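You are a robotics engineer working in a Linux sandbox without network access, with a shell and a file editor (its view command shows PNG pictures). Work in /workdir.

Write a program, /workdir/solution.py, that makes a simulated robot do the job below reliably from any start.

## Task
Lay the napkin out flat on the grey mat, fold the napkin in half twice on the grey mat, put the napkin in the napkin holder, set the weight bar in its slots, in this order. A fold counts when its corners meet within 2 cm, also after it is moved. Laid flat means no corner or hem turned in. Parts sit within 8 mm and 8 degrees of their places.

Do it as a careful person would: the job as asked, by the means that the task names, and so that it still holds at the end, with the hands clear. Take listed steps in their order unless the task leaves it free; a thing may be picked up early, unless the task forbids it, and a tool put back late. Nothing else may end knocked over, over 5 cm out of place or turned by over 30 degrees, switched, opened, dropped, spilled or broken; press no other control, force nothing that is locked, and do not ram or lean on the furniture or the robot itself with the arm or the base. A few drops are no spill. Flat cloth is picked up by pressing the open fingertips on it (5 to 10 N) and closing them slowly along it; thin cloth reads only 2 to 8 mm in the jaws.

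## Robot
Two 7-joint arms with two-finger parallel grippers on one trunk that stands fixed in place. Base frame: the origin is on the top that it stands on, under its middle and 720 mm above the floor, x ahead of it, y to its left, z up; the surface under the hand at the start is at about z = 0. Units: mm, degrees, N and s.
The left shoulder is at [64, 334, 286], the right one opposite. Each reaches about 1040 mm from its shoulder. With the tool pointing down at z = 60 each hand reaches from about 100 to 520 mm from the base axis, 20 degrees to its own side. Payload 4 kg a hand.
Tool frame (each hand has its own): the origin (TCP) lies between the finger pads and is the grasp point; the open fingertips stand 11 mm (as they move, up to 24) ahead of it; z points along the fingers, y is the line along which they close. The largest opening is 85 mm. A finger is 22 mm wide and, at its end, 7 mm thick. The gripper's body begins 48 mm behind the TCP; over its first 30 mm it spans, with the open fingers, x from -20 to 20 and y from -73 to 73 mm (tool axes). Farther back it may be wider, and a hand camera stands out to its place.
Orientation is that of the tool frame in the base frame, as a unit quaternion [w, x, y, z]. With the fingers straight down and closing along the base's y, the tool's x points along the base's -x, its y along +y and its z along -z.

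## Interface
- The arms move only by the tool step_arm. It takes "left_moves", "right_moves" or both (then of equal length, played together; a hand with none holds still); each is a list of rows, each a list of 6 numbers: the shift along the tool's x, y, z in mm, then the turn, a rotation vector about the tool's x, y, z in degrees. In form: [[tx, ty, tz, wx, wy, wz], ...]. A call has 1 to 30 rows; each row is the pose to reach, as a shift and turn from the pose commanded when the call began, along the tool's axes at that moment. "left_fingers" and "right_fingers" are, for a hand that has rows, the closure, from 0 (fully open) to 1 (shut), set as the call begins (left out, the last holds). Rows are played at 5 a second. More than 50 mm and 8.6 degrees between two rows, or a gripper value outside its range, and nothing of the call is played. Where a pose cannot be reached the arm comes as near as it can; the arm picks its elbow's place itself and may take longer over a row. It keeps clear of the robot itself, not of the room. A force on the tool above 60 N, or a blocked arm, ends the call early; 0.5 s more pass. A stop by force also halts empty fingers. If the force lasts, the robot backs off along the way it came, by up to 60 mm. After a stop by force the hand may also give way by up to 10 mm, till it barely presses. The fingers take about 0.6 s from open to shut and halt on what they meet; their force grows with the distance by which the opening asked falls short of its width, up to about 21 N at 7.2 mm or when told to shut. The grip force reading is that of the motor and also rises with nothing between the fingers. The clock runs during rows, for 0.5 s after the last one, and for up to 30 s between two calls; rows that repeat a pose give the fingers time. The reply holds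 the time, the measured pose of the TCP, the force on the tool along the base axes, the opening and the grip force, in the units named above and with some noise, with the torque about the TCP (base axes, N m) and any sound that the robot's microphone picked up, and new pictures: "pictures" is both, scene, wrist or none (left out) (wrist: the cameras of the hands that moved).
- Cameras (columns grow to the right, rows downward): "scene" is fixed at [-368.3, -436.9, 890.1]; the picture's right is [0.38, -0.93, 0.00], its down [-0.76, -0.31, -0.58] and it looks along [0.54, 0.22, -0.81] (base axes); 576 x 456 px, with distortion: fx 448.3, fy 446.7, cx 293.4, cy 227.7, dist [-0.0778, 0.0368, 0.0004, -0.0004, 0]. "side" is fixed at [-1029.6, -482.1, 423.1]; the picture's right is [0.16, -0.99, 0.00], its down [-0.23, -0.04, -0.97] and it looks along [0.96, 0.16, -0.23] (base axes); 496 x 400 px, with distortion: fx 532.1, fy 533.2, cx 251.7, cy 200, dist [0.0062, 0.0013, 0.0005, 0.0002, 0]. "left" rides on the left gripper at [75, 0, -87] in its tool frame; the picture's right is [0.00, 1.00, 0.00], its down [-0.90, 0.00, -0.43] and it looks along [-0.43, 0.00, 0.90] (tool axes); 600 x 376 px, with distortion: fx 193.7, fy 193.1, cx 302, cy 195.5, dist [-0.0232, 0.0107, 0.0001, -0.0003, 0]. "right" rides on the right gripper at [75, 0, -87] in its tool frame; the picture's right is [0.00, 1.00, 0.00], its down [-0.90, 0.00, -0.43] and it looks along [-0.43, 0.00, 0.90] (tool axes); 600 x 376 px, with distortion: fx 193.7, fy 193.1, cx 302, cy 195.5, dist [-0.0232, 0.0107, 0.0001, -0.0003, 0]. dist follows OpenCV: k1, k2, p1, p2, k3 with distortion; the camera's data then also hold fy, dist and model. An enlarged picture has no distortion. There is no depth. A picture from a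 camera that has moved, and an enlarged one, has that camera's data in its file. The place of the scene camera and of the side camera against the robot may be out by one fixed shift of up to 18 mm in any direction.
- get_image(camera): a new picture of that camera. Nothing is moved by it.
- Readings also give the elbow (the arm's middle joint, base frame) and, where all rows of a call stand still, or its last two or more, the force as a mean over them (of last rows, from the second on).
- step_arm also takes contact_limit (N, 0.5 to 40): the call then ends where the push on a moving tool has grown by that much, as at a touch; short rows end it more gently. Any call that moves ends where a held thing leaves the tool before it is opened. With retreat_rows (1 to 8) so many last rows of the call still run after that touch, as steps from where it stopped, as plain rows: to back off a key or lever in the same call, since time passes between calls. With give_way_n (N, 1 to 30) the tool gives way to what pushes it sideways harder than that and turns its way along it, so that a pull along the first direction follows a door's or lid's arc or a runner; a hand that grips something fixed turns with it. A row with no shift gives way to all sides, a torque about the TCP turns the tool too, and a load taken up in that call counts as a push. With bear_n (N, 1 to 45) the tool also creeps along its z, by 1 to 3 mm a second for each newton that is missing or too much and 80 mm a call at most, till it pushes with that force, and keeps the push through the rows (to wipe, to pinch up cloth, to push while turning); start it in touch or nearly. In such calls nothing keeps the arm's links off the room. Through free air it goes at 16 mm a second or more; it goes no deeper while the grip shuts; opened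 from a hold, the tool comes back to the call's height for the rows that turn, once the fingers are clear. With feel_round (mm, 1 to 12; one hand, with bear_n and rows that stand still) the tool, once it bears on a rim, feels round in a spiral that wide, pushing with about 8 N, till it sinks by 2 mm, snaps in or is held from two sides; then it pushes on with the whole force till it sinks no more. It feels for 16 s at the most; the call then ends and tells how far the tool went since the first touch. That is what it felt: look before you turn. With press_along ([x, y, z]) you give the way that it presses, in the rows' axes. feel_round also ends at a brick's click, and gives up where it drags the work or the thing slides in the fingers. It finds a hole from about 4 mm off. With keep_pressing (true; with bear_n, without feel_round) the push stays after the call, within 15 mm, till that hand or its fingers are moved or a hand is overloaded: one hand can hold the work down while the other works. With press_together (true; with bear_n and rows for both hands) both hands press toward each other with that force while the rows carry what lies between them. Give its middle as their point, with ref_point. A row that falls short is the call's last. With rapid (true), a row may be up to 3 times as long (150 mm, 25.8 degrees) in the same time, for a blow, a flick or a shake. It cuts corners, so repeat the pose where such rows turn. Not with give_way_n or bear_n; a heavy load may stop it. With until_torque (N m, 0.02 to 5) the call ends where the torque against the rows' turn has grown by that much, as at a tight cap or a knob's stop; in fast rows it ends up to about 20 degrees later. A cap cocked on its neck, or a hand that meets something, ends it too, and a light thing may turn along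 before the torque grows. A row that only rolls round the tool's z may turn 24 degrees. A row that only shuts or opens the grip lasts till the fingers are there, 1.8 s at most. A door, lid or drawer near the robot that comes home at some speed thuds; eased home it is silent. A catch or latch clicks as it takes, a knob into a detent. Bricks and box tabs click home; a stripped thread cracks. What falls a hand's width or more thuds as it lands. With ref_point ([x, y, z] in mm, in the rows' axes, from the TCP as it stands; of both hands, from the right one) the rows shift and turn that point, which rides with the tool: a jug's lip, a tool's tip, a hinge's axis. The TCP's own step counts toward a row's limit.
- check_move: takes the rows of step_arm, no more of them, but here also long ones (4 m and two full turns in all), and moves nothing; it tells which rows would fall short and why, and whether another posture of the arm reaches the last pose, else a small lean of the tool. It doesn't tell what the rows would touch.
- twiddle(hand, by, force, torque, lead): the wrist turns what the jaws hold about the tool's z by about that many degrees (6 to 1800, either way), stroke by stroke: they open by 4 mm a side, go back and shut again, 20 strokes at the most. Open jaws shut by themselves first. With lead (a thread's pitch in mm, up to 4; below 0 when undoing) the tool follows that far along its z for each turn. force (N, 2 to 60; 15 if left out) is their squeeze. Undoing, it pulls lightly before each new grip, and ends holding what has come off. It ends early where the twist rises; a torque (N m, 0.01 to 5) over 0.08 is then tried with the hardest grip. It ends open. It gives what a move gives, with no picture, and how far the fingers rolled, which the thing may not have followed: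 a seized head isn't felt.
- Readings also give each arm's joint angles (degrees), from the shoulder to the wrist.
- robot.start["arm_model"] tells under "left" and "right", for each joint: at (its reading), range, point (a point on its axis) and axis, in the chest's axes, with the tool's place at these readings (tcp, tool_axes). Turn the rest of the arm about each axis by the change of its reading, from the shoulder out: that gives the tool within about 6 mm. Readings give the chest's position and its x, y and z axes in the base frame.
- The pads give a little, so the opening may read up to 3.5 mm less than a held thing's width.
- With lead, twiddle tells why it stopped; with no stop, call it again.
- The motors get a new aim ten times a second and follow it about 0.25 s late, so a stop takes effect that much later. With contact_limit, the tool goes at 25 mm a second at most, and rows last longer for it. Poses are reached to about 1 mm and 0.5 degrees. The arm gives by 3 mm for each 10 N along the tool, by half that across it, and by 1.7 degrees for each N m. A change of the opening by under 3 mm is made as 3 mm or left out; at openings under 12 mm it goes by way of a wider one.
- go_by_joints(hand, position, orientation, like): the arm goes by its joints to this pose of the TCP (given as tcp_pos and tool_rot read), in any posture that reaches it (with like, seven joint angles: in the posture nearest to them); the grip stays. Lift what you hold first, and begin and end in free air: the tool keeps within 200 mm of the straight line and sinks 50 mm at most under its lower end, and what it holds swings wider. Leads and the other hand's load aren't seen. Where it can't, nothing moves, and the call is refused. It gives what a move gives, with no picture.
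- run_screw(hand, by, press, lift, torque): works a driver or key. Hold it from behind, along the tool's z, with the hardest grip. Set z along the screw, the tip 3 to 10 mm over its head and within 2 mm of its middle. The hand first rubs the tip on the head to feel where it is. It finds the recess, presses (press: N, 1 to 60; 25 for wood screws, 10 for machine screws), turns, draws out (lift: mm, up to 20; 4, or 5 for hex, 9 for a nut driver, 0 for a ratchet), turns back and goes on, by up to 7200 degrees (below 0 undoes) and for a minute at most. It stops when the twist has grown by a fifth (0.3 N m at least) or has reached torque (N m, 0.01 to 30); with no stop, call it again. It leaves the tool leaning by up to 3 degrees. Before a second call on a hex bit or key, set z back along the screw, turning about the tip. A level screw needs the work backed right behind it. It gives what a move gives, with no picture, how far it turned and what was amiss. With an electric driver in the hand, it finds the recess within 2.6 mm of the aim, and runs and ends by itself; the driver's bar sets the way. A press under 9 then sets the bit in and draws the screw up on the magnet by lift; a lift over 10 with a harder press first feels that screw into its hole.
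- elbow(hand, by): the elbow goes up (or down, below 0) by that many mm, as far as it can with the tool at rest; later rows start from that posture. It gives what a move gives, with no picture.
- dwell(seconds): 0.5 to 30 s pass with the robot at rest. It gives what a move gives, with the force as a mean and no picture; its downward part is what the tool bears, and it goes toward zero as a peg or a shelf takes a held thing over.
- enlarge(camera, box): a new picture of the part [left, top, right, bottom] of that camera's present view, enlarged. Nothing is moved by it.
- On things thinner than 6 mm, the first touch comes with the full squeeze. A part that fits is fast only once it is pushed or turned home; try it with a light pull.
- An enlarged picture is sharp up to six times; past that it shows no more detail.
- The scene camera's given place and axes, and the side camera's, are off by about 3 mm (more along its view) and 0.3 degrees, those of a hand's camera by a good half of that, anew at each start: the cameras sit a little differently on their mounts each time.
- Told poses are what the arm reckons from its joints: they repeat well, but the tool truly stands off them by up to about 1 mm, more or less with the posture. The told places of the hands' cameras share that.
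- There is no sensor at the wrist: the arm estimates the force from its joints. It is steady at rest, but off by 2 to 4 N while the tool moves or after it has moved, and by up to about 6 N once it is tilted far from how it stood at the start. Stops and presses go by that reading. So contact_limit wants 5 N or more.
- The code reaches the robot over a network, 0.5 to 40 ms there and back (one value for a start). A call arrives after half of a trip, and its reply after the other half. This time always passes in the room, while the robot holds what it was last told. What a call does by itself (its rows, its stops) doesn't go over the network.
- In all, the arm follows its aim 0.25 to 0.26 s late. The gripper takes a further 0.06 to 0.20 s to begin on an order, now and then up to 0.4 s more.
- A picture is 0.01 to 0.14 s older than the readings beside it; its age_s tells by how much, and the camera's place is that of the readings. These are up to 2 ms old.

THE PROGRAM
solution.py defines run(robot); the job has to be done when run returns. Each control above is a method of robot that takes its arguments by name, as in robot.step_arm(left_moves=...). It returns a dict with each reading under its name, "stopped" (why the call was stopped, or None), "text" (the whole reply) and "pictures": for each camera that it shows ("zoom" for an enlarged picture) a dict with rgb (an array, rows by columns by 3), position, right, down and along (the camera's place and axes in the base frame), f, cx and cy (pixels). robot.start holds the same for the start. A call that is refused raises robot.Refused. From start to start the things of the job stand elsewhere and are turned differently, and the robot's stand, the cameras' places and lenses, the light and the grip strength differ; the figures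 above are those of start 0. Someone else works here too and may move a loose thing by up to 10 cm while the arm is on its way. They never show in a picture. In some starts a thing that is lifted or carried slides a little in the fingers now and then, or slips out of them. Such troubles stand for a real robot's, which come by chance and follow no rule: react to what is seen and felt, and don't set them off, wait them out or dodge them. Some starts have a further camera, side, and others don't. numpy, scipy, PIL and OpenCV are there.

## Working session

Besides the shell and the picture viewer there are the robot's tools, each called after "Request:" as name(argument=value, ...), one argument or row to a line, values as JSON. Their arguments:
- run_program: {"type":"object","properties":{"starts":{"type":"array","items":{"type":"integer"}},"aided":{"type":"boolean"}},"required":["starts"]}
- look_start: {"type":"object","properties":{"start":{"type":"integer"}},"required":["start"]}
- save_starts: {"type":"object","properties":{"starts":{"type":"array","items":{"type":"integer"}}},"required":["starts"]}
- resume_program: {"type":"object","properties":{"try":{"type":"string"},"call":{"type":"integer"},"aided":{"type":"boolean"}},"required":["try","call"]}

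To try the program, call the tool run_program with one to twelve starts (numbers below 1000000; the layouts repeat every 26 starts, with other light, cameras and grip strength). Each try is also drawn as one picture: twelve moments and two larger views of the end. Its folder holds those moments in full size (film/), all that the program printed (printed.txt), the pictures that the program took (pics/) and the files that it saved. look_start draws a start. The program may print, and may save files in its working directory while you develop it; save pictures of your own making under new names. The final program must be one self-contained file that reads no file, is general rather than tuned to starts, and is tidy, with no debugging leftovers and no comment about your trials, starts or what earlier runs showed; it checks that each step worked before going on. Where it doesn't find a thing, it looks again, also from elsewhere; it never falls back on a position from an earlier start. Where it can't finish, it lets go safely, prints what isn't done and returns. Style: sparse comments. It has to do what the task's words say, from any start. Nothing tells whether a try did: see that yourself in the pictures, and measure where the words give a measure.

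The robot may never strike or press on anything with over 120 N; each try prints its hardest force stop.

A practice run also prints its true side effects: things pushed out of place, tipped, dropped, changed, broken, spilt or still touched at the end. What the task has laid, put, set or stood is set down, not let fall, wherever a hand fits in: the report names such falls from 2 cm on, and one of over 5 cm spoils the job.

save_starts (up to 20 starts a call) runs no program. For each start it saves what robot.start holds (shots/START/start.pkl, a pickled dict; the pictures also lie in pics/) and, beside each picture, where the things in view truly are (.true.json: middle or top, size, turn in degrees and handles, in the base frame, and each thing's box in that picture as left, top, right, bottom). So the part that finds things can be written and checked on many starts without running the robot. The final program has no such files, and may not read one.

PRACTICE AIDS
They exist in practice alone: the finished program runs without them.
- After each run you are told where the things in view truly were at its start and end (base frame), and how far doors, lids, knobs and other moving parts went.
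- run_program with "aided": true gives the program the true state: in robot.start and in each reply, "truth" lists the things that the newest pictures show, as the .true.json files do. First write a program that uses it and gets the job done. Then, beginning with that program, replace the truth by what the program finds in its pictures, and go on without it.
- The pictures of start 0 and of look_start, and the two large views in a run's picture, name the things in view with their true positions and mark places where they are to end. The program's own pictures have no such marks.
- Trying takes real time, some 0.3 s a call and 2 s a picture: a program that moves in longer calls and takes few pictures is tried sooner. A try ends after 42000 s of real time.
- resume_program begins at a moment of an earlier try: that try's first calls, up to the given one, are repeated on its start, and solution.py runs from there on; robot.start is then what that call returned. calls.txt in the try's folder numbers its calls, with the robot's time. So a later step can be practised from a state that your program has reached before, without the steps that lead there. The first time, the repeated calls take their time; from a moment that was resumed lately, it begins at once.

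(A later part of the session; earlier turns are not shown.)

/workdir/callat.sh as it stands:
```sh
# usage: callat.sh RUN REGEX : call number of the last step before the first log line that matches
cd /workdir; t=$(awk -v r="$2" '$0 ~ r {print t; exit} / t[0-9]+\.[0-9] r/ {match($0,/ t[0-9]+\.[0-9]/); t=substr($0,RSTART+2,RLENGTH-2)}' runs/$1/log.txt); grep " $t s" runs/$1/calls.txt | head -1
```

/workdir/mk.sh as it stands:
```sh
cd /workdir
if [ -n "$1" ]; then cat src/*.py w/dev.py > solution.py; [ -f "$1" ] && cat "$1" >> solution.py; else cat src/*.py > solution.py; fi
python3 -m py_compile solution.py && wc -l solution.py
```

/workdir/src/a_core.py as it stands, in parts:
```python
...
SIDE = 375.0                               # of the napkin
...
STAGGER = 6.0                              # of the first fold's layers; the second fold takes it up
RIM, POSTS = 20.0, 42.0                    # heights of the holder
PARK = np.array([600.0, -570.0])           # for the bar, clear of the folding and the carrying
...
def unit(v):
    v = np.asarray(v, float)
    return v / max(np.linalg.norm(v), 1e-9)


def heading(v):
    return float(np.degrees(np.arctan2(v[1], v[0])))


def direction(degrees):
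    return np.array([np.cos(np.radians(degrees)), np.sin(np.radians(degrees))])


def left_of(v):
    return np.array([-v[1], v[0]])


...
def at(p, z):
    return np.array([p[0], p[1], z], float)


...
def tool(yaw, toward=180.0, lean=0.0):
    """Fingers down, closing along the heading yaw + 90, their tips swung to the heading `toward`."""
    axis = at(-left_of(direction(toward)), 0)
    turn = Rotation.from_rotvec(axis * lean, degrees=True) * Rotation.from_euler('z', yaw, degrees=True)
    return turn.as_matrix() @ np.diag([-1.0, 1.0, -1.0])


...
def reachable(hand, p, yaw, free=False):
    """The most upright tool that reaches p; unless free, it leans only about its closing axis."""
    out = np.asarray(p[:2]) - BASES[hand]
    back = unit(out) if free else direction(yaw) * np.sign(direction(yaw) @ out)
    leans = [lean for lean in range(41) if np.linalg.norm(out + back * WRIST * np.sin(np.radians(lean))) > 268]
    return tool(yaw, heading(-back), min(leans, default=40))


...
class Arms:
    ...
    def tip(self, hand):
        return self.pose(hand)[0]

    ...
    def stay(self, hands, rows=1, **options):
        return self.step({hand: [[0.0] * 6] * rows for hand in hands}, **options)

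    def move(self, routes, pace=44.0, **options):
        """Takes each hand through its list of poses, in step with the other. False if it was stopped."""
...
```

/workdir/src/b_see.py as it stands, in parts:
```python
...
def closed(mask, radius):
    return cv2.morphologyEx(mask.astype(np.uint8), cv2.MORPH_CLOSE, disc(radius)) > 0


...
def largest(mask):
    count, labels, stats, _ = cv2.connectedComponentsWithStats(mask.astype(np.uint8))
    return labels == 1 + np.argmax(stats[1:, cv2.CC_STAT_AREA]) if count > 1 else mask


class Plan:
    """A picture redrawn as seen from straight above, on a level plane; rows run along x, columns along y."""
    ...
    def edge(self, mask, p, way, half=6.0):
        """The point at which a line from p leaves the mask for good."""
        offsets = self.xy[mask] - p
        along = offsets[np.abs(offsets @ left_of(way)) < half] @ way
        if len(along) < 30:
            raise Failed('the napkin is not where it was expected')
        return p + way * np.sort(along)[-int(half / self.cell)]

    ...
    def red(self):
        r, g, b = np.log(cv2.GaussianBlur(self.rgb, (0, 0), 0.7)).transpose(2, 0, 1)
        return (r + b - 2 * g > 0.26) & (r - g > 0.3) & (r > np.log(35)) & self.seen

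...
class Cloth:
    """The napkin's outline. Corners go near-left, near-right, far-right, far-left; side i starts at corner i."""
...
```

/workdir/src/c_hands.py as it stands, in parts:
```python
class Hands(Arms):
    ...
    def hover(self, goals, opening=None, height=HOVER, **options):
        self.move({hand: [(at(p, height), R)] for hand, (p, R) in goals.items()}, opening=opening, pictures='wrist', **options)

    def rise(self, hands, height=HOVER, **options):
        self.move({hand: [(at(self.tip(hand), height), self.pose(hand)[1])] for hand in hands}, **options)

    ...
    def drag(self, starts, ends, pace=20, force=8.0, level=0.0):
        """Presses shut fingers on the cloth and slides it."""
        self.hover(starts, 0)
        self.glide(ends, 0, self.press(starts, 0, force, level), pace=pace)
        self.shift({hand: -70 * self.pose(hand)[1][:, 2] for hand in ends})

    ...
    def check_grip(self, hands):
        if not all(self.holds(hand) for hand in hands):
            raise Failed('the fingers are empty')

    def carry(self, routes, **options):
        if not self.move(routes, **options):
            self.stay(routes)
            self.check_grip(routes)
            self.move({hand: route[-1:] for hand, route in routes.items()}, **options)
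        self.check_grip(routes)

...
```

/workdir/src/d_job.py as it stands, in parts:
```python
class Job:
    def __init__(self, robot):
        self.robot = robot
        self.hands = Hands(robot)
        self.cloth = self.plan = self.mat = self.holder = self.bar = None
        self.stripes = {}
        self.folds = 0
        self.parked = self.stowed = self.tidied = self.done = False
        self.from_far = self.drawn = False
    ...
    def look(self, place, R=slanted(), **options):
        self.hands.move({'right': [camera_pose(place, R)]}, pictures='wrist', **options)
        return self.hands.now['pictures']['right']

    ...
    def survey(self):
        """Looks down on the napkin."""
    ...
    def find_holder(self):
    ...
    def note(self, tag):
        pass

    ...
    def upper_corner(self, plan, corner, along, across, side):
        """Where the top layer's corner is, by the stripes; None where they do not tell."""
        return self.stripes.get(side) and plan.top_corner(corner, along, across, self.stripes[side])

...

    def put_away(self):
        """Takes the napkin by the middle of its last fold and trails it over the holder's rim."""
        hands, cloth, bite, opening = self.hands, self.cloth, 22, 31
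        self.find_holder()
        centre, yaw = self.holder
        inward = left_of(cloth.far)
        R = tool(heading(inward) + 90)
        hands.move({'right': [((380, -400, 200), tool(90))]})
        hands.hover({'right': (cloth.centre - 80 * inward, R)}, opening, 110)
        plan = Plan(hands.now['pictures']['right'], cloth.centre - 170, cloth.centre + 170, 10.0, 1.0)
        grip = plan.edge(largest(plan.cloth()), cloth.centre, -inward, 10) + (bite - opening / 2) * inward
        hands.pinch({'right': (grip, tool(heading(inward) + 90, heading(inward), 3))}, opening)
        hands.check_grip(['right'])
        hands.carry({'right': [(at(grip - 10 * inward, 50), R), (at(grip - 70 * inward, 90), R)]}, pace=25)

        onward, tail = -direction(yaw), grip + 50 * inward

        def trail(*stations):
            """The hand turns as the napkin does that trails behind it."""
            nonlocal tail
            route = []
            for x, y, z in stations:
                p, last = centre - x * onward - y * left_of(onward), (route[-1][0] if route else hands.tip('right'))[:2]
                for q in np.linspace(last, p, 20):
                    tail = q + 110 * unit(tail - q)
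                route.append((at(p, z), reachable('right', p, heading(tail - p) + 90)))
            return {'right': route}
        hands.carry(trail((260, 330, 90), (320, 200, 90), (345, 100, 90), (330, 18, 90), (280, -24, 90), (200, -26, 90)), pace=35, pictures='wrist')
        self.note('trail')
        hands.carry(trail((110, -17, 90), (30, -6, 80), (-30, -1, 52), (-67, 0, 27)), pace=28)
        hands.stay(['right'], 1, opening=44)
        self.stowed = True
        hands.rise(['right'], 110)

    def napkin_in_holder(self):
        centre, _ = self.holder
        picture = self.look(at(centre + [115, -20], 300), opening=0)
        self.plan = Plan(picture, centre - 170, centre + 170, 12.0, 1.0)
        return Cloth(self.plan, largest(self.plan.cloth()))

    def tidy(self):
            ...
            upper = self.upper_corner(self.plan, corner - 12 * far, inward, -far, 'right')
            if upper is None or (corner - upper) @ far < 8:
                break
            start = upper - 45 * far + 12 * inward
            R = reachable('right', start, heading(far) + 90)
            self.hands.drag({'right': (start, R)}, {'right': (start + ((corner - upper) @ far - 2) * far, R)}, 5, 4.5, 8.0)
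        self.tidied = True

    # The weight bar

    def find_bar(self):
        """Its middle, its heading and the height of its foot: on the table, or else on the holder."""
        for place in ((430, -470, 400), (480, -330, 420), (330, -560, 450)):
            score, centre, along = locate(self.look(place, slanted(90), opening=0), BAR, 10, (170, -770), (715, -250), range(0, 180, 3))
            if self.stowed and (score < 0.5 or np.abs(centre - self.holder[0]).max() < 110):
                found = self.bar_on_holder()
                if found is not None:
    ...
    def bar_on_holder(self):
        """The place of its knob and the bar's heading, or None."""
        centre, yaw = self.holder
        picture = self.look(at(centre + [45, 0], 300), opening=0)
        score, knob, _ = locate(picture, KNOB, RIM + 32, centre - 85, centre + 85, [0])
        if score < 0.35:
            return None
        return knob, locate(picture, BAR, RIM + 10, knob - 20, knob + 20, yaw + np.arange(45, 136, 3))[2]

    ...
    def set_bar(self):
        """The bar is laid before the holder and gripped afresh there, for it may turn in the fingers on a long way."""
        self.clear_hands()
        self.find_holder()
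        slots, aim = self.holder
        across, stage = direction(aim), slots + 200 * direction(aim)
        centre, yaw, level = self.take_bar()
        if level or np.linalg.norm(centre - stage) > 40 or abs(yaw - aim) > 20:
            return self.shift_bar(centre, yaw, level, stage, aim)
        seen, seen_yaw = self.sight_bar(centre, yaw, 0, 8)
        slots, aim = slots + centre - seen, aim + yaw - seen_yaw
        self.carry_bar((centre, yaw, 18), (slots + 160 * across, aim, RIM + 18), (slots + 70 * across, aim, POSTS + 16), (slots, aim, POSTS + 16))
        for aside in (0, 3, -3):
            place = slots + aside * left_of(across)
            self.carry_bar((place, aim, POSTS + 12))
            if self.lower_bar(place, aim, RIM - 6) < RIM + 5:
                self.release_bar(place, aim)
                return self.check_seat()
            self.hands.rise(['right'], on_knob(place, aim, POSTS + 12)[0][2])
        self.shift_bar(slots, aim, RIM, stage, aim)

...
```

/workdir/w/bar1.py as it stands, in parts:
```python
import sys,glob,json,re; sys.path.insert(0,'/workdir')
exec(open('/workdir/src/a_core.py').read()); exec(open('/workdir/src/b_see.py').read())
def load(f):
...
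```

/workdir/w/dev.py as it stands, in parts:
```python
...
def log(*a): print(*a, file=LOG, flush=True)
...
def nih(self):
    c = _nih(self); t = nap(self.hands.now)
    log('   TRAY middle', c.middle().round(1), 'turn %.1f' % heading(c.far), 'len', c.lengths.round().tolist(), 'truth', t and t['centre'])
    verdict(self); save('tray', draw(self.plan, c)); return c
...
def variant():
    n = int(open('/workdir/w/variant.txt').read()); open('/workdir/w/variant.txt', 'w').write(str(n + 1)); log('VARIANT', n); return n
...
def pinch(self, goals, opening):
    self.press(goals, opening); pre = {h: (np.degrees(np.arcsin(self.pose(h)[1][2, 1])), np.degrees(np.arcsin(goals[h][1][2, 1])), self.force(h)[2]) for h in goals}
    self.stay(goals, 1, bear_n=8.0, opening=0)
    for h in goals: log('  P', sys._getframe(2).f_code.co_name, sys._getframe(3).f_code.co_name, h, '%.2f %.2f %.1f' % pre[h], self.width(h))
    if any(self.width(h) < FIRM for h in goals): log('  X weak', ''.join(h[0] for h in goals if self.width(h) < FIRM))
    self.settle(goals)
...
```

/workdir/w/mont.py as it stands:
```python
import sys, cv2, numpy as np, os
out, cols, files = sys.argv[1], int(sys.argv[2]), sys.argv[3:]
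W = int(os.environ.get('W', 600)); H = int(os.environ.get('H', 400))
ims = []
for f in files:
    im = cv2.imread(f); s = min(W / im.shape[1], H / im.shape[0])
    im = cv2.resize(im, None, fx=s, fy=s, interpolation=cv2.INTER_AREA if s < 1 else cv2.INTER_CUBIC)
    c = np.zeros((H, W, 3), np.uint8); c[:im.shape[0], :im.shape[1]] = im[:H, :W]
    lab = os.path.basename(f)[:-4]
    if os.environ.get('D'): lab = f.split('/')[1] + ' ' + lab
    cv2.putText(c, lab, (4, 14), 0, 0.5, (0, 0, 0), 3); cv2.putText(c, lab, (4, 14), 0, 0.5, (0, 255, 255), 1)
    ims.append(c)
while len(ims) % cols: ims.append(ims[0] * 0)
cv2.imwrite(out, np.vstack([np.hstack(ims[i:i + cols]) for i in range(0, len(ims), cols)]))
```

```bash
cd /workdir && python3 - <<'E'
p='src/d_job.py'; s=open(p).read()
s=s.replace("if score < 0.35:","if score < 0.25:")
s=s.replace("across, stage = direction(aim), slots + 200 * direction(aim)","across, stage = direction(aim), slots + 200 * direction(aim) - 25 * direction(aim + 90)")
s=s.replace("slots, aim = slots + centre - seen, aim + yaw - seen_yaw","slots, aim = slots + np.clip(centre - seen, (-8, -3), (8, 3)), aim + yaw - seen_yaw")
a=s.index("        hands.carry({'right': [(at(grip - 10 * inward, 50)"); b=s.index("        hands.stay(['right'], 1, opening=44)")
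s=s[:a]+'''        hands.carry({'right': [(at(grip - 10 * inward, LOW), R), (at(grip - 70 * inward, LOW), R)]}, pace=25)

        onward, axle = -direction(yaw), grip - 70 * inward + TRAIL * inward

        def trail(*stations):
            """The hand turns as the napkin does that trails behind it."""
            nonlocal axle
            route = []
            for x, y, z in stations:
                p, last = centre - x * onward - y * left_of(onward), (route[-1][0] if route else hands.tip('right'))[:2]
                for q in np.linspace(last, p, 20):
                    axle = q + TRAIL * unit(axle - q)
                route.append((at(p, z), reachable('right', p, heading(axle - p) + 90)))
            return {'right': route}
        hands.carry(trail(*PATH), pace=35, pictures='wrist')
        self.note('trail')
        hands.carry(trail(*PATH2), pace=28)
'''+s[b:]
s=s.replace("class Job:","""LOW, TRAIL = 38, 130
PATH = (270, 330, LOW), (310, 200, LOW), (325, 80, LOW), (325, -20, LOW), (300, -70, LOW), (260, -72, LOW), (215, -40, LOW), (175, -10, LOW)
PATH2 = (140, 0, 75), (100, 0, 85), (30, 0, 75), (-30, 0, 50), (-67, 0, 27)


class Job:""")
open(p,'w').write(s)
E
cat > w/sim_tr.py <<'E'
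import numpy as np
def sim(path,L):
    p=np.array([230.,410]); a=p+[0,L]; out=[]
    for x,y in path:
        for q in np.linspace(p,[x,y],60): a=q+L*(a-q)/np.linalg.norm(a-q)
        p=np.array([x,y],float); out.append(round(np.degrees(np.arctan2(*(a-p)[::-1]))))
    return out
P=[(270,330),(310,200),(325,80),(325,-20),(300,-70),(260,-72),(215,-40),(175,-10),(140,0),(30,0),(-67,0)]
O=[(260,330),(320,200),(345,100),(330,18),(280,-24),(200,-26),(110,-17),(30,-6),(-30,-1),(-66,0)]
for L in (90,110,130,150): print(L,sim(P,L),sim(O,L))
E
python3 w/sim_tr.py; for s in 53 58; do sh callat.sh 162_start$s "TRUE folds 2"; done; grep -n -B6 "TRUE folds 2" runs/162_start58/log.txt | head -8 | cut -c1-100
```

```text
90 [106, 107, 100, 93, 80, 57, 23, 0, -5, -2, -1] [102, 112, 107, 91, 66, 31, 8, -1, -3, -3]
110 [105, 106, 100, 94, 82, 63, 35, 12, 4, 2, 1] [101, 111, 107, 93, 71, 38, 15, 3, 0, -1]
130 [103, 106, 101, 95, 84, 67, 43, 23, 14, 6, 3] [100, 110, 107, 94, 74, 45, 21, 8, 3, 2]
150 [102, 105, 101, 95, 86, 71, 50, 32, 22, 11, 6] [99, 109, 106, 95, 77, 51, 27, 13, 7, 5]
113 215.9 s step_arm
123 239.5 s step_arm
164-second_fold:8    t234.9 r666 l[265,25,23] F[0,-2,1] w56.5 r[405,80,80] F[-1,-1,-2] w24.0 | [[419
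165-second_fold:7    t237.6 r675 l[265,25,23] F[0,-2,1] w56.5 r[471,-200,170] F[-1,-1,-1] w24.0 | [[
166-survey:3         t239.5 r680 l[264,25,130] F[-1,-1,-1] w85.2 r[471,-201,170] F[-1,-1,-1] w85.2 |
167-swing right [-27.7, 15.4, 0.6, 94.7, -0.4, 69.8, -61.5] 241.8
168-swing left [39.4, 14.5, -0.9, 70.2, -8.9, 87.4, 49.8] 247.2
169-   SEEN area 0.254 no dep -4.8 corners [[245, 84], [240, -101], [436, -100], [420, 85]] len [185
170:   TRUE folds 2 open 0.27 top 24.0 mid [336.0, -12.0, 4.0] d03 8 d12 10 spread 12.7 [[419,75,1],
--
```

```bash
cd /workdir && cat > w/e14.py <<'E'

def run(robot):
    global LOW, TRAIL, PATH, PATH2
    job = Job(robot); job.folds = 2; job.parked = True; job.stripes = {'right': 33.5, 'left': 38.5}
    exec(open('/workdir/w/par.txt').read(), globals())
    job.survey(); job.put_away(); job.napkin_in_holder()
E
cat > w/par.txt <<'E'
LOW, TRAIL = 38, 130
PATH = [(270, 330, LOW), (300, 200, LOW)] + [(300 - TRAIL * direction(a)[0], -TRAIL * direction(a)[1], LOW) for a in (90, 67, 45, 22, 0)]
PATH2 = (140, 0, 75), (100, 0, 85), (30, 0, 75), (-30, 0, 50), (-67, 0, 27)
E
sh mk.sh w/e14.py; cat > pl.sh <<'E'
# usage: pl.sh RUN : the log of the carrying
cd /workdir; for d in runs/$1*; do echo $d; grep "put_away\|TRAY\|TRUE\|X trail\|LETGO\|TEXT\|  P " $d/log.txt | sed 's/l\[[^]]*\] F\[[^]]*\] w[0-9.]* //; s/ r[0-9]* r/ r/; s/  */ /g' | tail -${2:-7} | cut -c1-170; done
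E
```

```text
1344 solution.py
```

Request:
resume_program(
  try="162_start58",
  call=123,
  aided=true,
)

```text
start 58: the program ran to its end; ended at 282 s after 17 calls; force stops 0; side effects: none; picture: runs/163_start58/film.png
truly, at the start (base frame, mm): napkin middle [223.0, -140.0, 10.0], its own corners [[77.0, 4.0, 1.0], [87.0, -268.0, 1.0], [228.0, -286.0, 1.0], [293.0, 24.0, 1.0]], 55% lying open; grey mat top [182.0, -180.0, 0.0], turned -90.0 degrees; napkin holder top [100.0, -580.0, 4.0], turned -90.0 degrees; weight bar middle [298.0, -495.0, 17.0], turned -94.0 degrees
truly, at the end (base frame, mm): napkin middle [110.0, -589.0, 8.0], its own corners [[195.0, -679.0, 5.0], [178.0, -689.0, 10.0], [193.0, -689.0, 11.0], [191.0, -690.0, 5.0]], 27% lying open; grey mat top [182.0, -180.0, 0.0], turned -90.0 degrees; napkin holder top [100.0, -580.0, 4.0], turned -90.0 degrees; weight bar middle [600.0, -571.0, 17.0], turned 91.0 degrees; napkin holder middle [100.0, -580.0, 21.0], turned -90.0 degrees
```

Request:
resume_program(
  try="162_start53",
  call=113,
  aided=true,
)

```text
start 53: the program ran to its end; ended at 259 s after 18 calls; force stops 0; side effects: none; picture: runs/164_start53/film.png
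truly, at the start (base frame, mm): napkin middle [239.0, -159.0, 11.0], its own corners [[129.0, 10.0, 8.0], [87.0, -256.0, 1.0], [210.0, -273.0, 13.0], [341.0, -21.0, 1.0]], 53% lying open; grey mat top [182.0, -180.0, 0.0], turned -90.0 degrees; napkin holder top [100.0, -580.0, 4.0], turned -90.0 degrees; weight bar middle [267.0, -630.0, 17.0], turned 90.0 degrees; napkin holder middle [100.0, -580.0, 21.0], turned -90.0 degrees
truly, at the end (base frame, mm): napkin middle [103.0, -581.0, 8.0], its own corners [[194.0, -669.0, 5.0], [181.0, -669.0, 11.0], [193.0, -669.0, 13.0], [196.0, -674.0, 5.0]], 25% lying open; grey mat top [182.0, -180.0, 0.0], turned -90.0 degrees; napkin holder top [100.0, -580.0, 4.0], turned -90.0 degrees; weight bar middle [600.0, -571.0, 17.0], turned -90.0 degrees; napkin holder middle [100.0, -580.0, 21.0], turned -90.0 degrees
```

```bash
cd /workdir && sh pl.sh 163; sh pl.sh 164; D=1 W=300 H=300 python3 w/mont.py w/m0.png 4 runs/163*/s*_trail.png runs/163*/s*_tray.png runs/164*/s*_trail.png runs/164*/s*_tray.png
```

```text
runs/163_start58
put_away:5 t267.5 r[334,-168,34] F[0,0,-1] w2.0 | [[434,-15,1],[441,-29,7],[442,-13,7],[443,-15,1]] 0.24 70.0
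put_away:29 t273.9 r[267,-581,40] F[-1,-1,-1] w2.0 | [[420,-668,1],[407,-676,7],[423,-675,7],[421,-676,1]] 0.23 73.0
 X trail [235,-3]
put_away:12 t276.9 r[31,-580,27] F[-1,0,-1] w2.0 | [[195,-679,5],[176,-688,9],[193,-689,10],[191,-690,5]] 0.25 67.0
put_away:1 t278.0 r[31,-580,28] F[-1,0,-1] w43.5 | [[195,-679,5],[178,-689,10],[193,-689,11],[191,-690,5]] 0.27 28.0
 TRAY middle [ 109.4 -589. ] turn -6.4 len [194.0, 189.0, 185.0, 191.0] truth [110.0, -589.0, 8.0]
 TRUE folds 2 open 0.27 top 28.0 mid [110.0, -589.0, 8.0] d03 12 d12 15 spread 20.3 [[195,-679,5],[178,-689,10],[193,-689,11],[191,-690,5]]
runs/164_start53
put_away:5 t244.4 r[314,-169,36] F[0,0,-1] w2.3 | [[405,-19,1],[405,-34,16],[404,-32,10],[408,-16,1]] 0.22 68.0
put_away:29 t250.8 r[271,-582,39] F[2,0,-1] w2.3 | [[422,-665,1],[407,-666,16],[409,-665,10],[425,-668,1]] 0.22 64.0
 X trail [230,1]
put_away:12 t253.9 r[33,-582,26] F[0,-1,0] w2.3 | [[194,-669,5],[181,-669,11],[193,-669,13],[196,-674,5]] 0.23 69.0
put_away:1 t255.0 r[33,-582,26] F[0,0,0] w44.6 | [[194,-669,5],[181,-669,11],[193,-669,13],[196,-674,5]] 0.25 38.0
 TRAY middle [ 101.2 -581.7] turn 0.5 len [193.0, 184.0, 185.0, 190.0] truth [103.0, -581.0, 8.0]
 TRUE folds 2 open 0.25 top 38.0 mid [103.0, -581.0, 8.0] d03 5 d12 12 spread 16.9 [[194,-669,5],[181,-669,11],[193,-669,13],[196,-674,5]]
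```

View /workdir/w/m0.png

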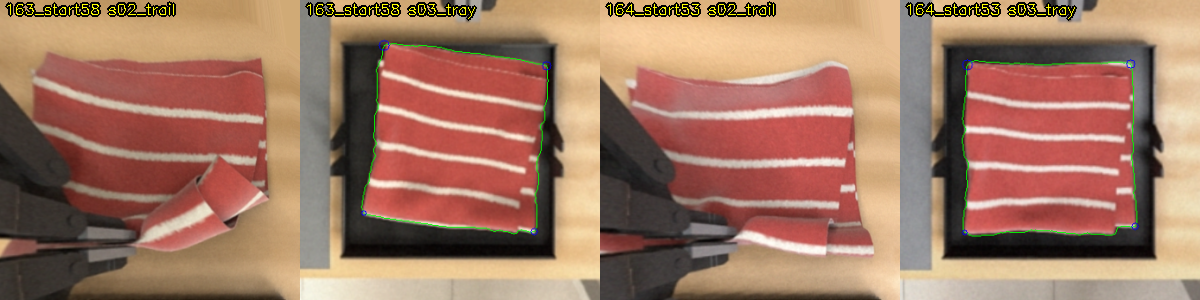

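```bash
cd /workdir && python3 - <<'E'
p='src/d_job.py'; s=open(p).read()
s=s.replace("""                route.append((at(p, z), reachable('right', p, heading(axle - p) + 90)))""","""                R = reachable('right', p, heading(axle - p) + 90)
                route.append((at(p, z), Rotation.from_rotvec(LEAN * at(-left_of(unit(axle - p)), 0), degrees=True).as_matrix() @ R))""")
s=s.replace("LOW, TRAIL = 38, 130","LOW, TRAIL, LEAN = 38, 130, 0")
open(p,'w').write(s)
E
cat > w/e14.py <<'E'

def run(robot):
    job = Job(robot); job.folds = 2; job.parked = True; job.stripes = {'right': 33.5, 'left': 38.5}
    globals()['V'] = variant(); exec(open('/workdir/w/par.txt').read(), globals())
    job.survey(); job.put_away(); job.napkin_in_holder()
E
cat > w/par.txt <<'E'
LOW, TRAIL, LEAN, TOP = [(32, 130, 0, 55), (32, 130, 25, 70), (32, 130, -20, 70)][V]
PATH = [(270, 330, LOW), (300, 200, LOW)] + [(300 - TRAIL * direction(a)[0], -TRAIL * direction(a)[1], LOW) for a in (90, 67, 45, 22, 0)]
PATH2 = (140, 0, TOP - 5), (100, 0, TOP), (60, 0, TOP), (20, 0, 40), (-67, 0, 27)
E
echo 0 > w/variant.txt; sh mk.sh w/e14.py
```

```text
1344 solution.py
```

Request:
resume_program(
  try="162_start58",
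  call=123,
  aided=true,
)

```text
start 58: the program ran to its end; ended at 282 s after 17 calls; force stops 0; side effects: none; picture: runs/165_start58/film.png
truly, at the start (base frame, mm): napkin middle [223.0, -140.0, 10.0], its own corners [[77.0, 4.0, 1.0], [87.0, -268.0, 1.0], [228.0, -286.0, 1.0], [293.0, 24.0, 1.0]], 55% lying open; grey mat top [182.0, -180.0, 0.0], turned -90.0 degrees; napkin holder top [100.0, -580.0, 4.0], turned -90.0 degrees; weight bar middle [298.0, -495.0, 17.0], turned -94.0 degrees
truly, at the end (base frame, mm): napkin middle [109.0, -590.0, 8.0], its own corners [[196.0, -678.0, 5.0], [176.0, -689.0, 10.0], [192.0, -690.0, 11.0], [192.0, -690.0, 5.0]], 27% lying open; grey mat top [182.0, -180.0, 0.0], turned -90.0 degrees; napkin holder top [100.0, -580.0, 4.0], turned -90.0 degrees; weight bar middle [600.0, -571.0, 17.0], turned 91.0 degrees; napkin holder middle [100.0, -580.0, 21.0], turned -90.0 degrees
```

Request:
resume_program(
  try="162_start58",
  call=123,
  aided=true,
)

```text
start 58: the program ran to its end; ended at 286 s after 17 calls; force stops 0; side effects: none; picture: runs/166_start58/film.png
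truly, at the start (base frame, mm): napkin middle [223.0, -140.0, 10.0], its own corners [[77.0, 4.0, 1.0], [87.0, -268.0, 1.0], [228.0, -286.0, 1.0], [293.0, 24.0, 1.0]], 55% lying open; grey mat top [182.0, -180.0, 0.0], turned -90.0 degrees; napkin holder top [100.0, -580.0, 4.0], turned -90.0 degrees; weight bar middle [298.0, -495.0, 17.0], turned -94.0 degrees
truly, at the end (base frame, mm): napkin middle [111.0, -582.0, 8.0], its own corners [[202.0, -664.0, 5.0], [189.0, -674.0, 10.0], [204.0, -672.0, 11.0], [202.0, -674.0, 5.0]], 26% lying open; grey mat top [182.0, -180.0, 0.0], turned -90.0 degrees; napkin holder top [100.0, -580.0, 4.0], turned -90.0 degrees; weight bar middle [600.0, -571.0, 17.0], turned 91.0 degrees; napkin holder middle [100.0, -580.0, 21.0], turned -90.0 degrees
```

```bash
cd /workdir && sh pl.sh 165 6; sh pl.sh 166 6; D=1 W=300 H=300 python3 w/mont.py w/m0.png 4 runs/165*/s*_trail.png runs/165*/s*_tray.png runs/166*/s*_trail.png runs/166*/s*_tray.png
```

```text
runs/165_start58
put_away:29 t273.6 r[266,-580,34] F[-1,-2,-1] w2.0 | [[426,-663,1],[412,-672,7],[428,-671,7],[427,-672,1]] 0.23 71.0
 X trail [237,-1]
put_away:12 t276.6 r[31,-580,27] F[-1,0,0] w2.0 | [[196,-678,5],[175,-689,9],[192,-690,10],[192,-690,5]] 0.24 66.0
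put_away:1 t277.7 r[31,-580,27] F[-1,0,-1] w44.0 | [[196,-678,5],[176,-689,10],[192,-690,11],[192,-690,5]] 0.27 28.0
 TRAY middle [ 108.2 -588.5] turn -6.1 len [194.0, 189.0, 186.0, 192.0] truth [109.0, -590.0, 8.0]
 TRUE folds 2 open 0.27 top 28.0 mid [109.0, -590.0, 8.0] d03 13 d12 16 spread 23.4 [[196,-678,5],[176,-689,10],[192,-690,11],[192,-690,5]]
runs/166_start58
put_away:30 t276.1 r[269,-581,33] F[0,-3,-1] w2.0 | [[439,-649,1],[429,-658,7],[442,-656,7],[441,-657,1]] 0.25 46.0
 X trail [243,4]
put_away:12 t279.0 r[31,-580,28] F[0,-2,-1] w2.0 | [[202,-664,5],[189,-674,10],[204,-672,11],[202,-674,5]] 0.26 39.0
put_away:1 t280.2 r[31,-580,28] F[0,-2,-1] w44.0 | [[202,-664,5],[189,-674,10],[204,-672,11],[202,-674,5]] 0.26 29.0
 TRAY middle [ 109.8 -580.7] turn -0.6 len [190.0, 189.0, 185.0, 194.0] truth [111.0, -582.0, 8.0]
 TRUE folds 2 open 0.26 top 29.0 mid [111.0, -582.0, 8.0] d03 10 d12 15 spread 17.1 [[202,-664,5],[189,-674,10],[204,-672,11],[202,-674,5]]
```

View /workdir/w/m0.png

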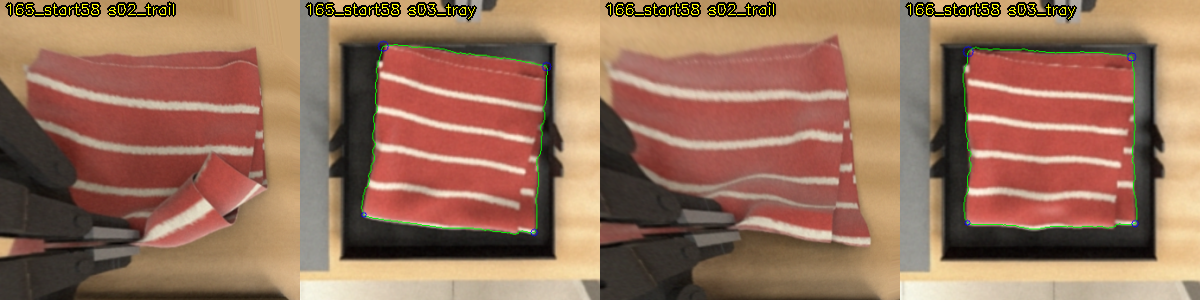

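```bash
cd /workdir && python3 - <<'E'
p='src/d_job.py'; s=open(p).read()
s=s[s.index('class Job:'):]
a=s.index('    def put_away('); b=s.index('    # The weight bar')
s=s[:a]+'''    def put_away(self):
        """Takes the napkin by the middle of its last fold and trails it round to the holder and over its rim."""
        hands, cloth, bite, opening = self.hands, self.cloth, 22, 31
        self.find_holder()
        centre, yaw = self.holder
        inward = left_of(cloth.far)
        hands.move({'right': [((380, -400, 200), tool(90))]})
        hands.hover({'right': (cloth.centre - 80 * inward, tool(heading(inward) + 90))}, opening, 110)
        plan = Plan(hands.now['pictures']['right'], cloth.centre - 170, cloth.centre + 170, 10.0, 1.0)
        grip = plan.edge(largest(plan.cloth()), cloth.centre, -inward, 10) + (bite - opening / 2) * inward
        hands.pinch({'right': (grip, tool(heading(inward) + 90, heading(inward), 3))}, opening)
        hands.check_grip(['right'])

        def station(x, y, z):
            return at(centre + x * direction(yaw) + y * direction(yaw + 90), z)
        swing = [station(300 - AXLE * direction(angle)[0], -AXLE * direction(angle)[1], 32) for angle in (90, 67, 45, 22, 0)]
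        way = [at(grip - 8 * inward, 22), at(grip - 45 * inward, 32), station(280, 300, 32), station(300, 200, 32), *swing,
               station(140, 0, 65), station(60, 0, 70), station(20, 0, 40), station(-75, 0, 27)]
        hands.carry({'right': list(trailing(way, grip, inward))}, pace=30)
        hands.stay(['right'], 1, opening=38)
        self.stowed = True
        hands.rise(['right'], 110)

    def napkin_in_holder(self):
        centre, _ = self.holder
        picture = self.look(at(centre + [115, -20], 300), opening=0)
        self.plan = Plan(picture, centre - 170, centre + 170, 12.0, 1.0)
        return Cloth(self.plan, largest(self.plan.cloth() & closed(self.plan.red(), 12)))

    def tidy(self):
        """Evens the napkin's corners again where carrying has drawn the top layer back."""
        for attempt in range(6):
            cloth = self.napkin_in_holder()
            corner, far, inward = cloth.square[2], cloth.far, left_of(cloth.far)
            upper = self.upper_corner(self.plan, corner - 12 * far, inward, -far, 'right')
            short = 0 if upper is None else (corner - upper) @ far
            if short < 8 or attempt == 5:
                break
            start = upper - 45 * far + 12 * inward
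            R = reachable('right', start, heading(far) + 90)
            self.hands.drag({'right': (start, R)}, {'right': (start + (short - 2) * far, R)}, 5, 4.5 + 0.7 * attempt, 8.0)
        self.tidied = True

'''+s[b:]
s='''def trailing(way, start, back):
    """Poses along a way for a hand that draws the napkin: it turns as the napkin does and leans ahead of it."""
    axle, last = start + AXLE * back, start
    for p in way:
        for q in np.linspace(last, p[:2], 20):
            back = unit(axle - q)
            axle = q + AXLE * back
        last = p[:2]
        lean = Rotation.from_rotvec(25 * at(-left_of(back), 0), degrees=True).as_matrix()
        yield p, lean @ reachable('right', last - 140 * back, heading(back) + 90)


'''+s
open(p,'w').write(s)
p='src/a_core.py'; s=open(p).read()
s=s.replace("RIM, POSTS =","AXLE = 130.0                               # behind the hand; the trailing napkin turns about it\nRIM, POSTS =")
open(p,'w').write(s)
p='w/dev.py'; s=open(p).read()
s=s.replace("'len', c.lengths.round().tolist(), 'truth'","'len', c.lengths.round().tolist(), 'sides', c.sides.round().tolist(), 'area %.3f' % (c.area / SIDE ** 2), 'truth'")
open(p,'w').write(s)
E
sh mk.sh dev
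```

```text
1336 solution.py
```

Request:
run_program(
  starts=[64,65,66,67,68,69,70,71,72,73,74,75],
  aided=true,
)

```text
start 64: the program ran to its end; ended at 372 s after 178 calls; force stops 0; side effects: none; picture: runs/167_start64/film.png
truly, at the start (base frame, mm): napkin middle [193.0, -150.0, 11.0], its own corners [[129.0, 37.0, 1.0], [25.0, -216.0, 1.0], [153.0, -303.0, 2.0], [294.0, -48.0, 3.0]], 53% lying open; grey mat top [182.0, -180.0, 0.0], turned -90.0 degrees; napkin holder top [100.0, -580.0, 4.0], turned -90.0 degrees; weight bar middle [278.0, -510.0, 17.0], turned 93.0 degrees; napkin holder middle [100.0, -580.0, 21.0], turned -90.0 degrees
truly, at the end (base frame, mm): napkin middle [102.0, -593.0, 8.0], its own corners [[184.0, -691.0, 5.0], [176.0, -690.0, 9.0], [182.0, -693.0, 8.0], [181.0, -694.0, 5.0]], 26% lying open; grey mat top [182.0, -180.0, 0.0], turned -90.0 degrees; napkin holder top [100.0, -580.0, 4.0], turned -90.0 degrees; weight bar middle [99.0, -581.0, 35.0], turned 90.0 degrees; napkin holder middle [100.0, -580.0, 21.0], turned -90.0 degrees
the fingers are empty

start 65: the program ran to its end; ended at 365 s after 174 calls; force stops 0; side effects: none; picture: runs/167_start65/film.png
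truly, at the start (base frame, mm): napkin middle [233.0, -118.0, 10.0], its own corners [[52.0, -37.0, 1.0], [171.0, -284.0, 1.0], [328.0, -260.0, 4.0], [222.0, 45.0, 1.0]], 53% lying open; napkin holder top [100.0, -580.0, 4.0], turned -90.0 degrees; weight bar middle [298.0, -532.0, 17.0], turned -82.0 degrees; napkin holder middle [100.0, -580.0, 21.0], turned -90.0 degrees
truly, at the end (base frame, mm): napkin middle [96.0, -572.0, 8.0], its own corners [[191.0, -657.0, 5.0], [184.0, -654.0, 10.0], [188.0, -656.0, 9.0], [192.0, -664.0, 5.0]], 26% lying open; grey mat top [182.0, -180.0, 0.0], turned -90.0 degrees; napkin holder top [100.0, -580.0, 4.0], turned -90.0 degrees; weight bar middle [100.0, -580.0, 35.0], turned -90.0 degrees; napkin holder middle [100.0, -580.0, 21.0], turned -90.0 degrees
the weight bar is not where it was expected

start 66: the program ran to its end; ended at 423 s after 215 calls; force stops 0; side effects: none; picture: runs/167_start66/film.png
truly, at the start (base frame, mm): napkin middle [218.0, -121.0, 11.0], its own corners [[155.0, 64.0, 1.0], [55.0, -190.0, 1.0], [170.0, -231.0, 19.0], [315.0, -20.0, 4.0]], 52% lying open; grey mat top [182.0, -180.0, 0.0], turned -90.0 degrees; napkin holder top [100.0, -580.0, 4.0], turned -90.0 degrees; weight bar middle [280.0, -570.0, 17.0], turned -98.0 degrees; napkin holder middle [100.0, -580.0, 21.0], turned -90.0 degrees
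truly, at the end (base frame, mm): napkin middle [112.0, -590.0, 8.0], its own corners [[190.0, -682.0, 5.0], [190.0, -691.0, 8.0], [197.0, -694.0, 7.0], [189.0, -690.0, 6.0]], 27% lying open; grey mat top [182.0, -180.0, 0.0], turned -90.0 degrees; napkin holder top [100.0, -580.0, 4.0], turned -90.0 degrees; weight bar middle [262.0, -581.0, 17.0], turned -89.0 degrees; napkin holder middle [100.0, -580.0, 21.0], turned -90.0 degrees; fittings case leaflet middle [404.0, -480.0, -172.0], turned -90.0 degrees
the weight bar is not in the fingers
the fingers are empty
the fingers are empty
the fingers are empty
the weight bar is not in the fingers
the fingers are empty

start 67: the program ran to its end; ended at 343 s after 172 calls; force stops 0; side effects: none; picture: runs/167_start67/film.png
truly, at the start (base frame, mm): napkin middle [253.0, -35.0, 11.0], its own corners [[91.0, 86.0, 1.0], [154.0, -182.0, 1.0], [311.0, -185.0, 3.0], [283.0, 127.0, 2.0]], 54% lying open; grey mat top [182.0, -180.0, 0.0], turned -90.0 degrees; napkin holder top [100.0, -580.0, 4.0], turned -90.0 degrees; weight bar middle [294.0, -616.0, 17.0], turned -77.0 degrees; napkin holder middle [100.0, -580.0, 21.0], turned -90.0 degrees
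truly, at the end (base frame, mm): napkin middle [103.0, -595.0, 8.0], its own corners [[190.0, -684.0, 5.0], [184.0, -691.0, 8.0], [187.0, -694.0, 7.0], [186.0, -694.0, 5.0]], 26% lying open; grey mat top [182.0, -180.0, 0.0], turned -90.0 degrees; napkin holder top [100.0, -580.0, 4.0], turned -90.0 degrees; weight bar middle [99.0, -582.0, 35.0], turned -90.0 degrees; napkin holder middle [100.0, -580.0, 21.0], turned -90.0 degrees

start 68: the program ran to its end; ended at 344 s after 166 calls; force stops 0; side effects: none; picture: runs/167_start68/film.png
truly, at the start (base frame, mm): napkin middle [270.0, -94.0, 10.0], its own corners [[187.0, 85.0, 1.0], [112.0, -180.0, 1.0], [231.0, -221.0, 9.0], [381.0, 42.0, 1.0]], 54% lying open; grey mat top [182.0, -180.0, 0.0], turned -90.0 degrees; napkin holder top [100.0, -580.0, 4.0], turned -90.0 degrees; weight bar middle [282.0, -525.0, 17.0], turned 96.0 degrees
truly, at the end (base frame, mm): napkin middle [105.0, -588.0, 7.0], its own corners [[195.0, -676.0, 5.0], [185.0, -681.0, 8.0], [192.0, -684.0, 7.0], [193.0, -685.0, 5.0]], 26% lying open; grey mat top [182.0, -180.0, 0.0], turned -90.0 degrees; napkin holder top [100.0, -580.0, 4.0], turned -90.0 degrees; weight bar middle [100.0, -581.0, 35.0], turned 90.0 degrees; napkin holder middle [100.0, -580.0, 21.0], turned -90.0 degrees

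start 69: the program ran to its end; ended at 711 s after 343 calls; force stops 0; side effects: none; picture: runs/167_start69/film.png
truly, at the start (base frame, mm): napkin middle [255.0, -62.0, 9.0], its own corners [[172.0, 120.0, 8.0], [97.0, -141.0, 1.0], [232.0, -210.0, 8.0], [345.0, 53.0, 9.0]], 54% lying open; grey mat top [182.0, -180.0, 0.0], turned -90.0 degrees; napkin holder top [100.0, -580.0, 4.0], turned -90.0 degrees; weight bar middle [300.0, -514.0, 17.0], turned -86.0 degrees
truly, at the end (base frame, mm): napkin middle [110.0, -565.0, 8.0], its own corners [[214.0, -637.0, 13.0], [205.0, -631.0, 15.0], [214.0, -624.0, 23.0], [214.0, -635.0, 21.0]], 26% lying open; grey mat top [182.0, -180.0, 0.0], turned -90.0 degrees; napkin holder top [100.0, -580.0, 4.0], turned -90.0 degrees; weight bar middle [99.0, -580.0, 35.0], turned -90.0 degrees; napkin holder middle [100.0, -580.0, 21.0], turned -90.0 degrees
the weight bar is not in its slots
the weight bar is not in its slots
the weight bar is not in its slots
the weight bar is not in its slots
the weight bar is not in its slots
the weight bar is not in its slots

start 70: the program ran to its end; ended at 335 s after 164 calls; force stops 0; side effects: none; picture: runs/167_start70/film.png
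truly, at the start (base frame, mm): napkin middle [263.0, -122.0, 10.0], its own corners [[116.0, 21.0, 1.0], [142.0, -254.0, 1.0], [280.0, -261.0, 6.0], [336.0, 53.0, 28.0]], 55% lying open; grey mat top [182.0, -180.0, 0.0], turned -90.0 degrees; napkin holder top [100.0, -580.0, 4.0], turned -90.0 degrees; weight bar middle [272.0, -606.0, 17.0], turned -97.0 degrees; napkin holder middle [100.0, -580.0, 21.0], turned -90.0 degrees
truly, at the end (base frame, mm): napkin middle [102.0, -591.0, 8.0], its own corners [[179.0, -693.0, 5.0], [177.0, -674.0, 8.0], [179.0, -693.0, 14.0], [178.0, -694.0, 14.0]], 26% lying open; grey mat top [182.0, -180.0, 0.0], turned -90.0 degrees; napkin holder top [100.0, -580.0, 4.0], turned -90.0 degrees; weight bar middle [101.0, -582.0, 35.0], turned -90.0 degrees; napkin holder middle [100.0, -580.0, 21.0], turned -90.0 degrees

start 71: the program ran to its end; ended at 406 s after 204 calls; force stops 0; side effects: none; picture: runs/167_start71/film.png
truly, at the start (base frame, mm): napkin middle [184.0, -84.0, 11.0], its own corners [[92.0, 95.0, 5.0], [24.0, -170.0, 1.0], [146.0, -222.0, 12.0], [303.0, 55.0, 9.0]], 53% lying open; grey mat top [182.0, -180.0, 0.0], turned -90.0 degrees; napkin holder top [100.0, -580.0, 4.0], turned -90.0 degrees; weight bar middle [279.0, -460.0, 17.0], turned 82.0 degrees; napkin holder middle [100.0, -580.0, 21.0], turned -90.0 degrees
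truly, at the end (base frame, mm): napkin middle [107.0, -593.0, 8.0], its own corners [[190.0, -681.0, 5.0], [187.0, -692.0, 8.0], [193.0, -694.0, 7.0], [186.0, -691.0, 5.0]], 27% lying open; grey mat top [182.0, -180.0, 0.0], turned -90.0 degrees; napkin holder top [100.0, -580.0, 4.0], turned -90.0 degrees; weight bar middle [99.0, -580.0, 35.0], turned 90.0 degrees; napkin holder middle [100.0, -580.0, 21.0], turned -90.0 degrees
the weight bar is not in the fingers

start 72: the program ran to its end; ended at 360 s after 175 calls; force stops 0; side effects: none; picture: runs/167_start72/film.png
truly, at the start (base frame, mm): napkin middle [206.0, -129.0, 11.0], its own corners [[112.0, 58.0, 1.0], [46.0, -214.0, 1.0], [200.0, -282.0, 4.0], [368.0, 8.0, 4.0]], 58% lying open; grey mat top [182.0, -180.0, 0.0], turned -90.0 degrees; napkin holder top [100.0, -580.0, 4.0], turned -90.0 degrees; weight bar middle [277.0, -476.0, 17.0], turned -90.0 degrees
truly, at the end (base frame, mm): napkin middle [113.0, -553.0, 12.0], its own corners [[218.0, -621.0, 31.0], [45.0, -510.0, 29.0], [218.0, -600.0, 42.0], [222.0, -613.0, 41.0]], 23% lying open; grey mat top [182.0, -180.0, 0.0], turned -90.0 degrees; napkin holder top [100.0, -580.0, 4.0], turned -90.0 degrees; weight bar middle [101.0, -579.0, 35.0], turned -90.0 degrees; napkin holder middle [100.0, -580.0, 21.0], turned -90.0 degrees
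the weight bar is not in the fingers

start 73: the program ran to its end; ended at 351 s after 173 calls; force stops 0; side effects: none; picture: runs/167_start73/film.png
truly, at the start (base frame, mm): napkin middle [215.0, -169.0, 11.0], its own corners [[146.0, 22.0, 1.0], [54.0, -237.0, 1.0], [178.0, -331.0, 14.0], [307.0, -50.0, 4.0]], 51% lying open; grey mat top [182.0, -180.0, 0.0], turned -90.0 degrees; napkin holder top [100.0, -580.0, 4.0], turned -90.0 degrees; weight bar middle [275.0, -540.0, 17.0], turned -88.0 degrees; napkin holder middle [100.0, -580.0, 21.0], turned -90.0 degrees
truly, at the end (base frame, mm): napkin middle [100.0, -575.0, 8.0], its own corners [[199.0, -654.0, 5.0], [192.0, -650.0, 9.0], [198.0, -656.0, 9.0], [202.0, -659.0, 5.0]], 26% lying open; grey mat top [182.0, -180.0, 0.0], turned -90.0 degrees; napkin holder top [100.0, -580.0, 4.0], turned -90.0 degrees; weight bar middle [100.0, -580.0, 35.0], turned -90.0 degrees; napkin holder middle [100.0, -580.0, 21.0], turned -90.0 degrees
the weight bar is not in the fingers

start 74: the program ran to its end; ended at 404 s after 188 calls; force stops 0; side effects: none; picture: runs/167_start74/film.png
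truly, at the start (base frame, mm): napkin middle [252.0, -140.0, 12.0], its own corners [[91.0, -24.0, 1.0], [150.0, -290.0, 1.0], [294.0, -282.0, 10.0], [325.0, 57.0, 27.0]], 52% lying open; napkin holder top [100.0, -580.0, 4.0], turned -90.0 degrees; weight bar middle [291.0, -479.0, 17.0], turned -89.0 degrees
truly, at the end (base frame, mm): napkin middle [99.0, -581.0, 8.0], its own corners [[188.0, -673.0, 5.0], [184.0, -665.0, 11.0], [190.0, -669.0, 11.0], [190.0, -676.0, 5.0]], 26% lying open; grey mat top [182.0, -180.0, 0.0], turned -90.0 degrees; napkin holder top [100.0, -580.0, 4.0], turned -90.0 degrees; weight bar middle [100.0, -580.0, 35.0], turned -90.0 degrees; napkin holder middle [100.0, -580.0, 21.0], turned -90.0 degrees
the fingers are empty
the fingers are empty

start 75: the program ran to its end; ended at 355 s after 174 calls; force stops 0; side effects: none; picture: runs/167_start75/film.png
truly, at the start (base frame, mm): napkin middle [185.0, -159.0, 10.0], its own corners [[74.0, 9.0, 1.0], [41.0, -262.0, 1.0], [164.0, -279.0, 13.0], [278.0, -26.0, 2.0]], 54% lying open; grey mat top [182.0, -180.0, 0.0], turned -90.0 degrees; napkin holder top [100.0, -580.0, 4.0], turned -90.0 degrees; weight bar middle [272.0, -549.0, 17.0], turned -89.0 degrees; napkin holder middle [100.0, -580.0, 21.0], turned -90.0 degrees
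truly, at the end (base frame, mm): napkin middle [115.0, -581.0, 8.0], its own corners [[201.0, -662.0, 5.0], [210.0, -665.0, 17.0], [214.0, -666.0, 11.0], [209.0, -664.0, 5.0]], 27% lying open; grey mat top [182.0, -180.0, 0.0], turned -90.0 degrees; napkin holder top [100.0, -580.0, 4.0], turned -90.0 degrees; weight bar middle [99.0, -579.0, 35.0], turned -90.0 degrees; napkin holder middle [100.0, -580.0, 21.0], turned -90.0 degrees
```

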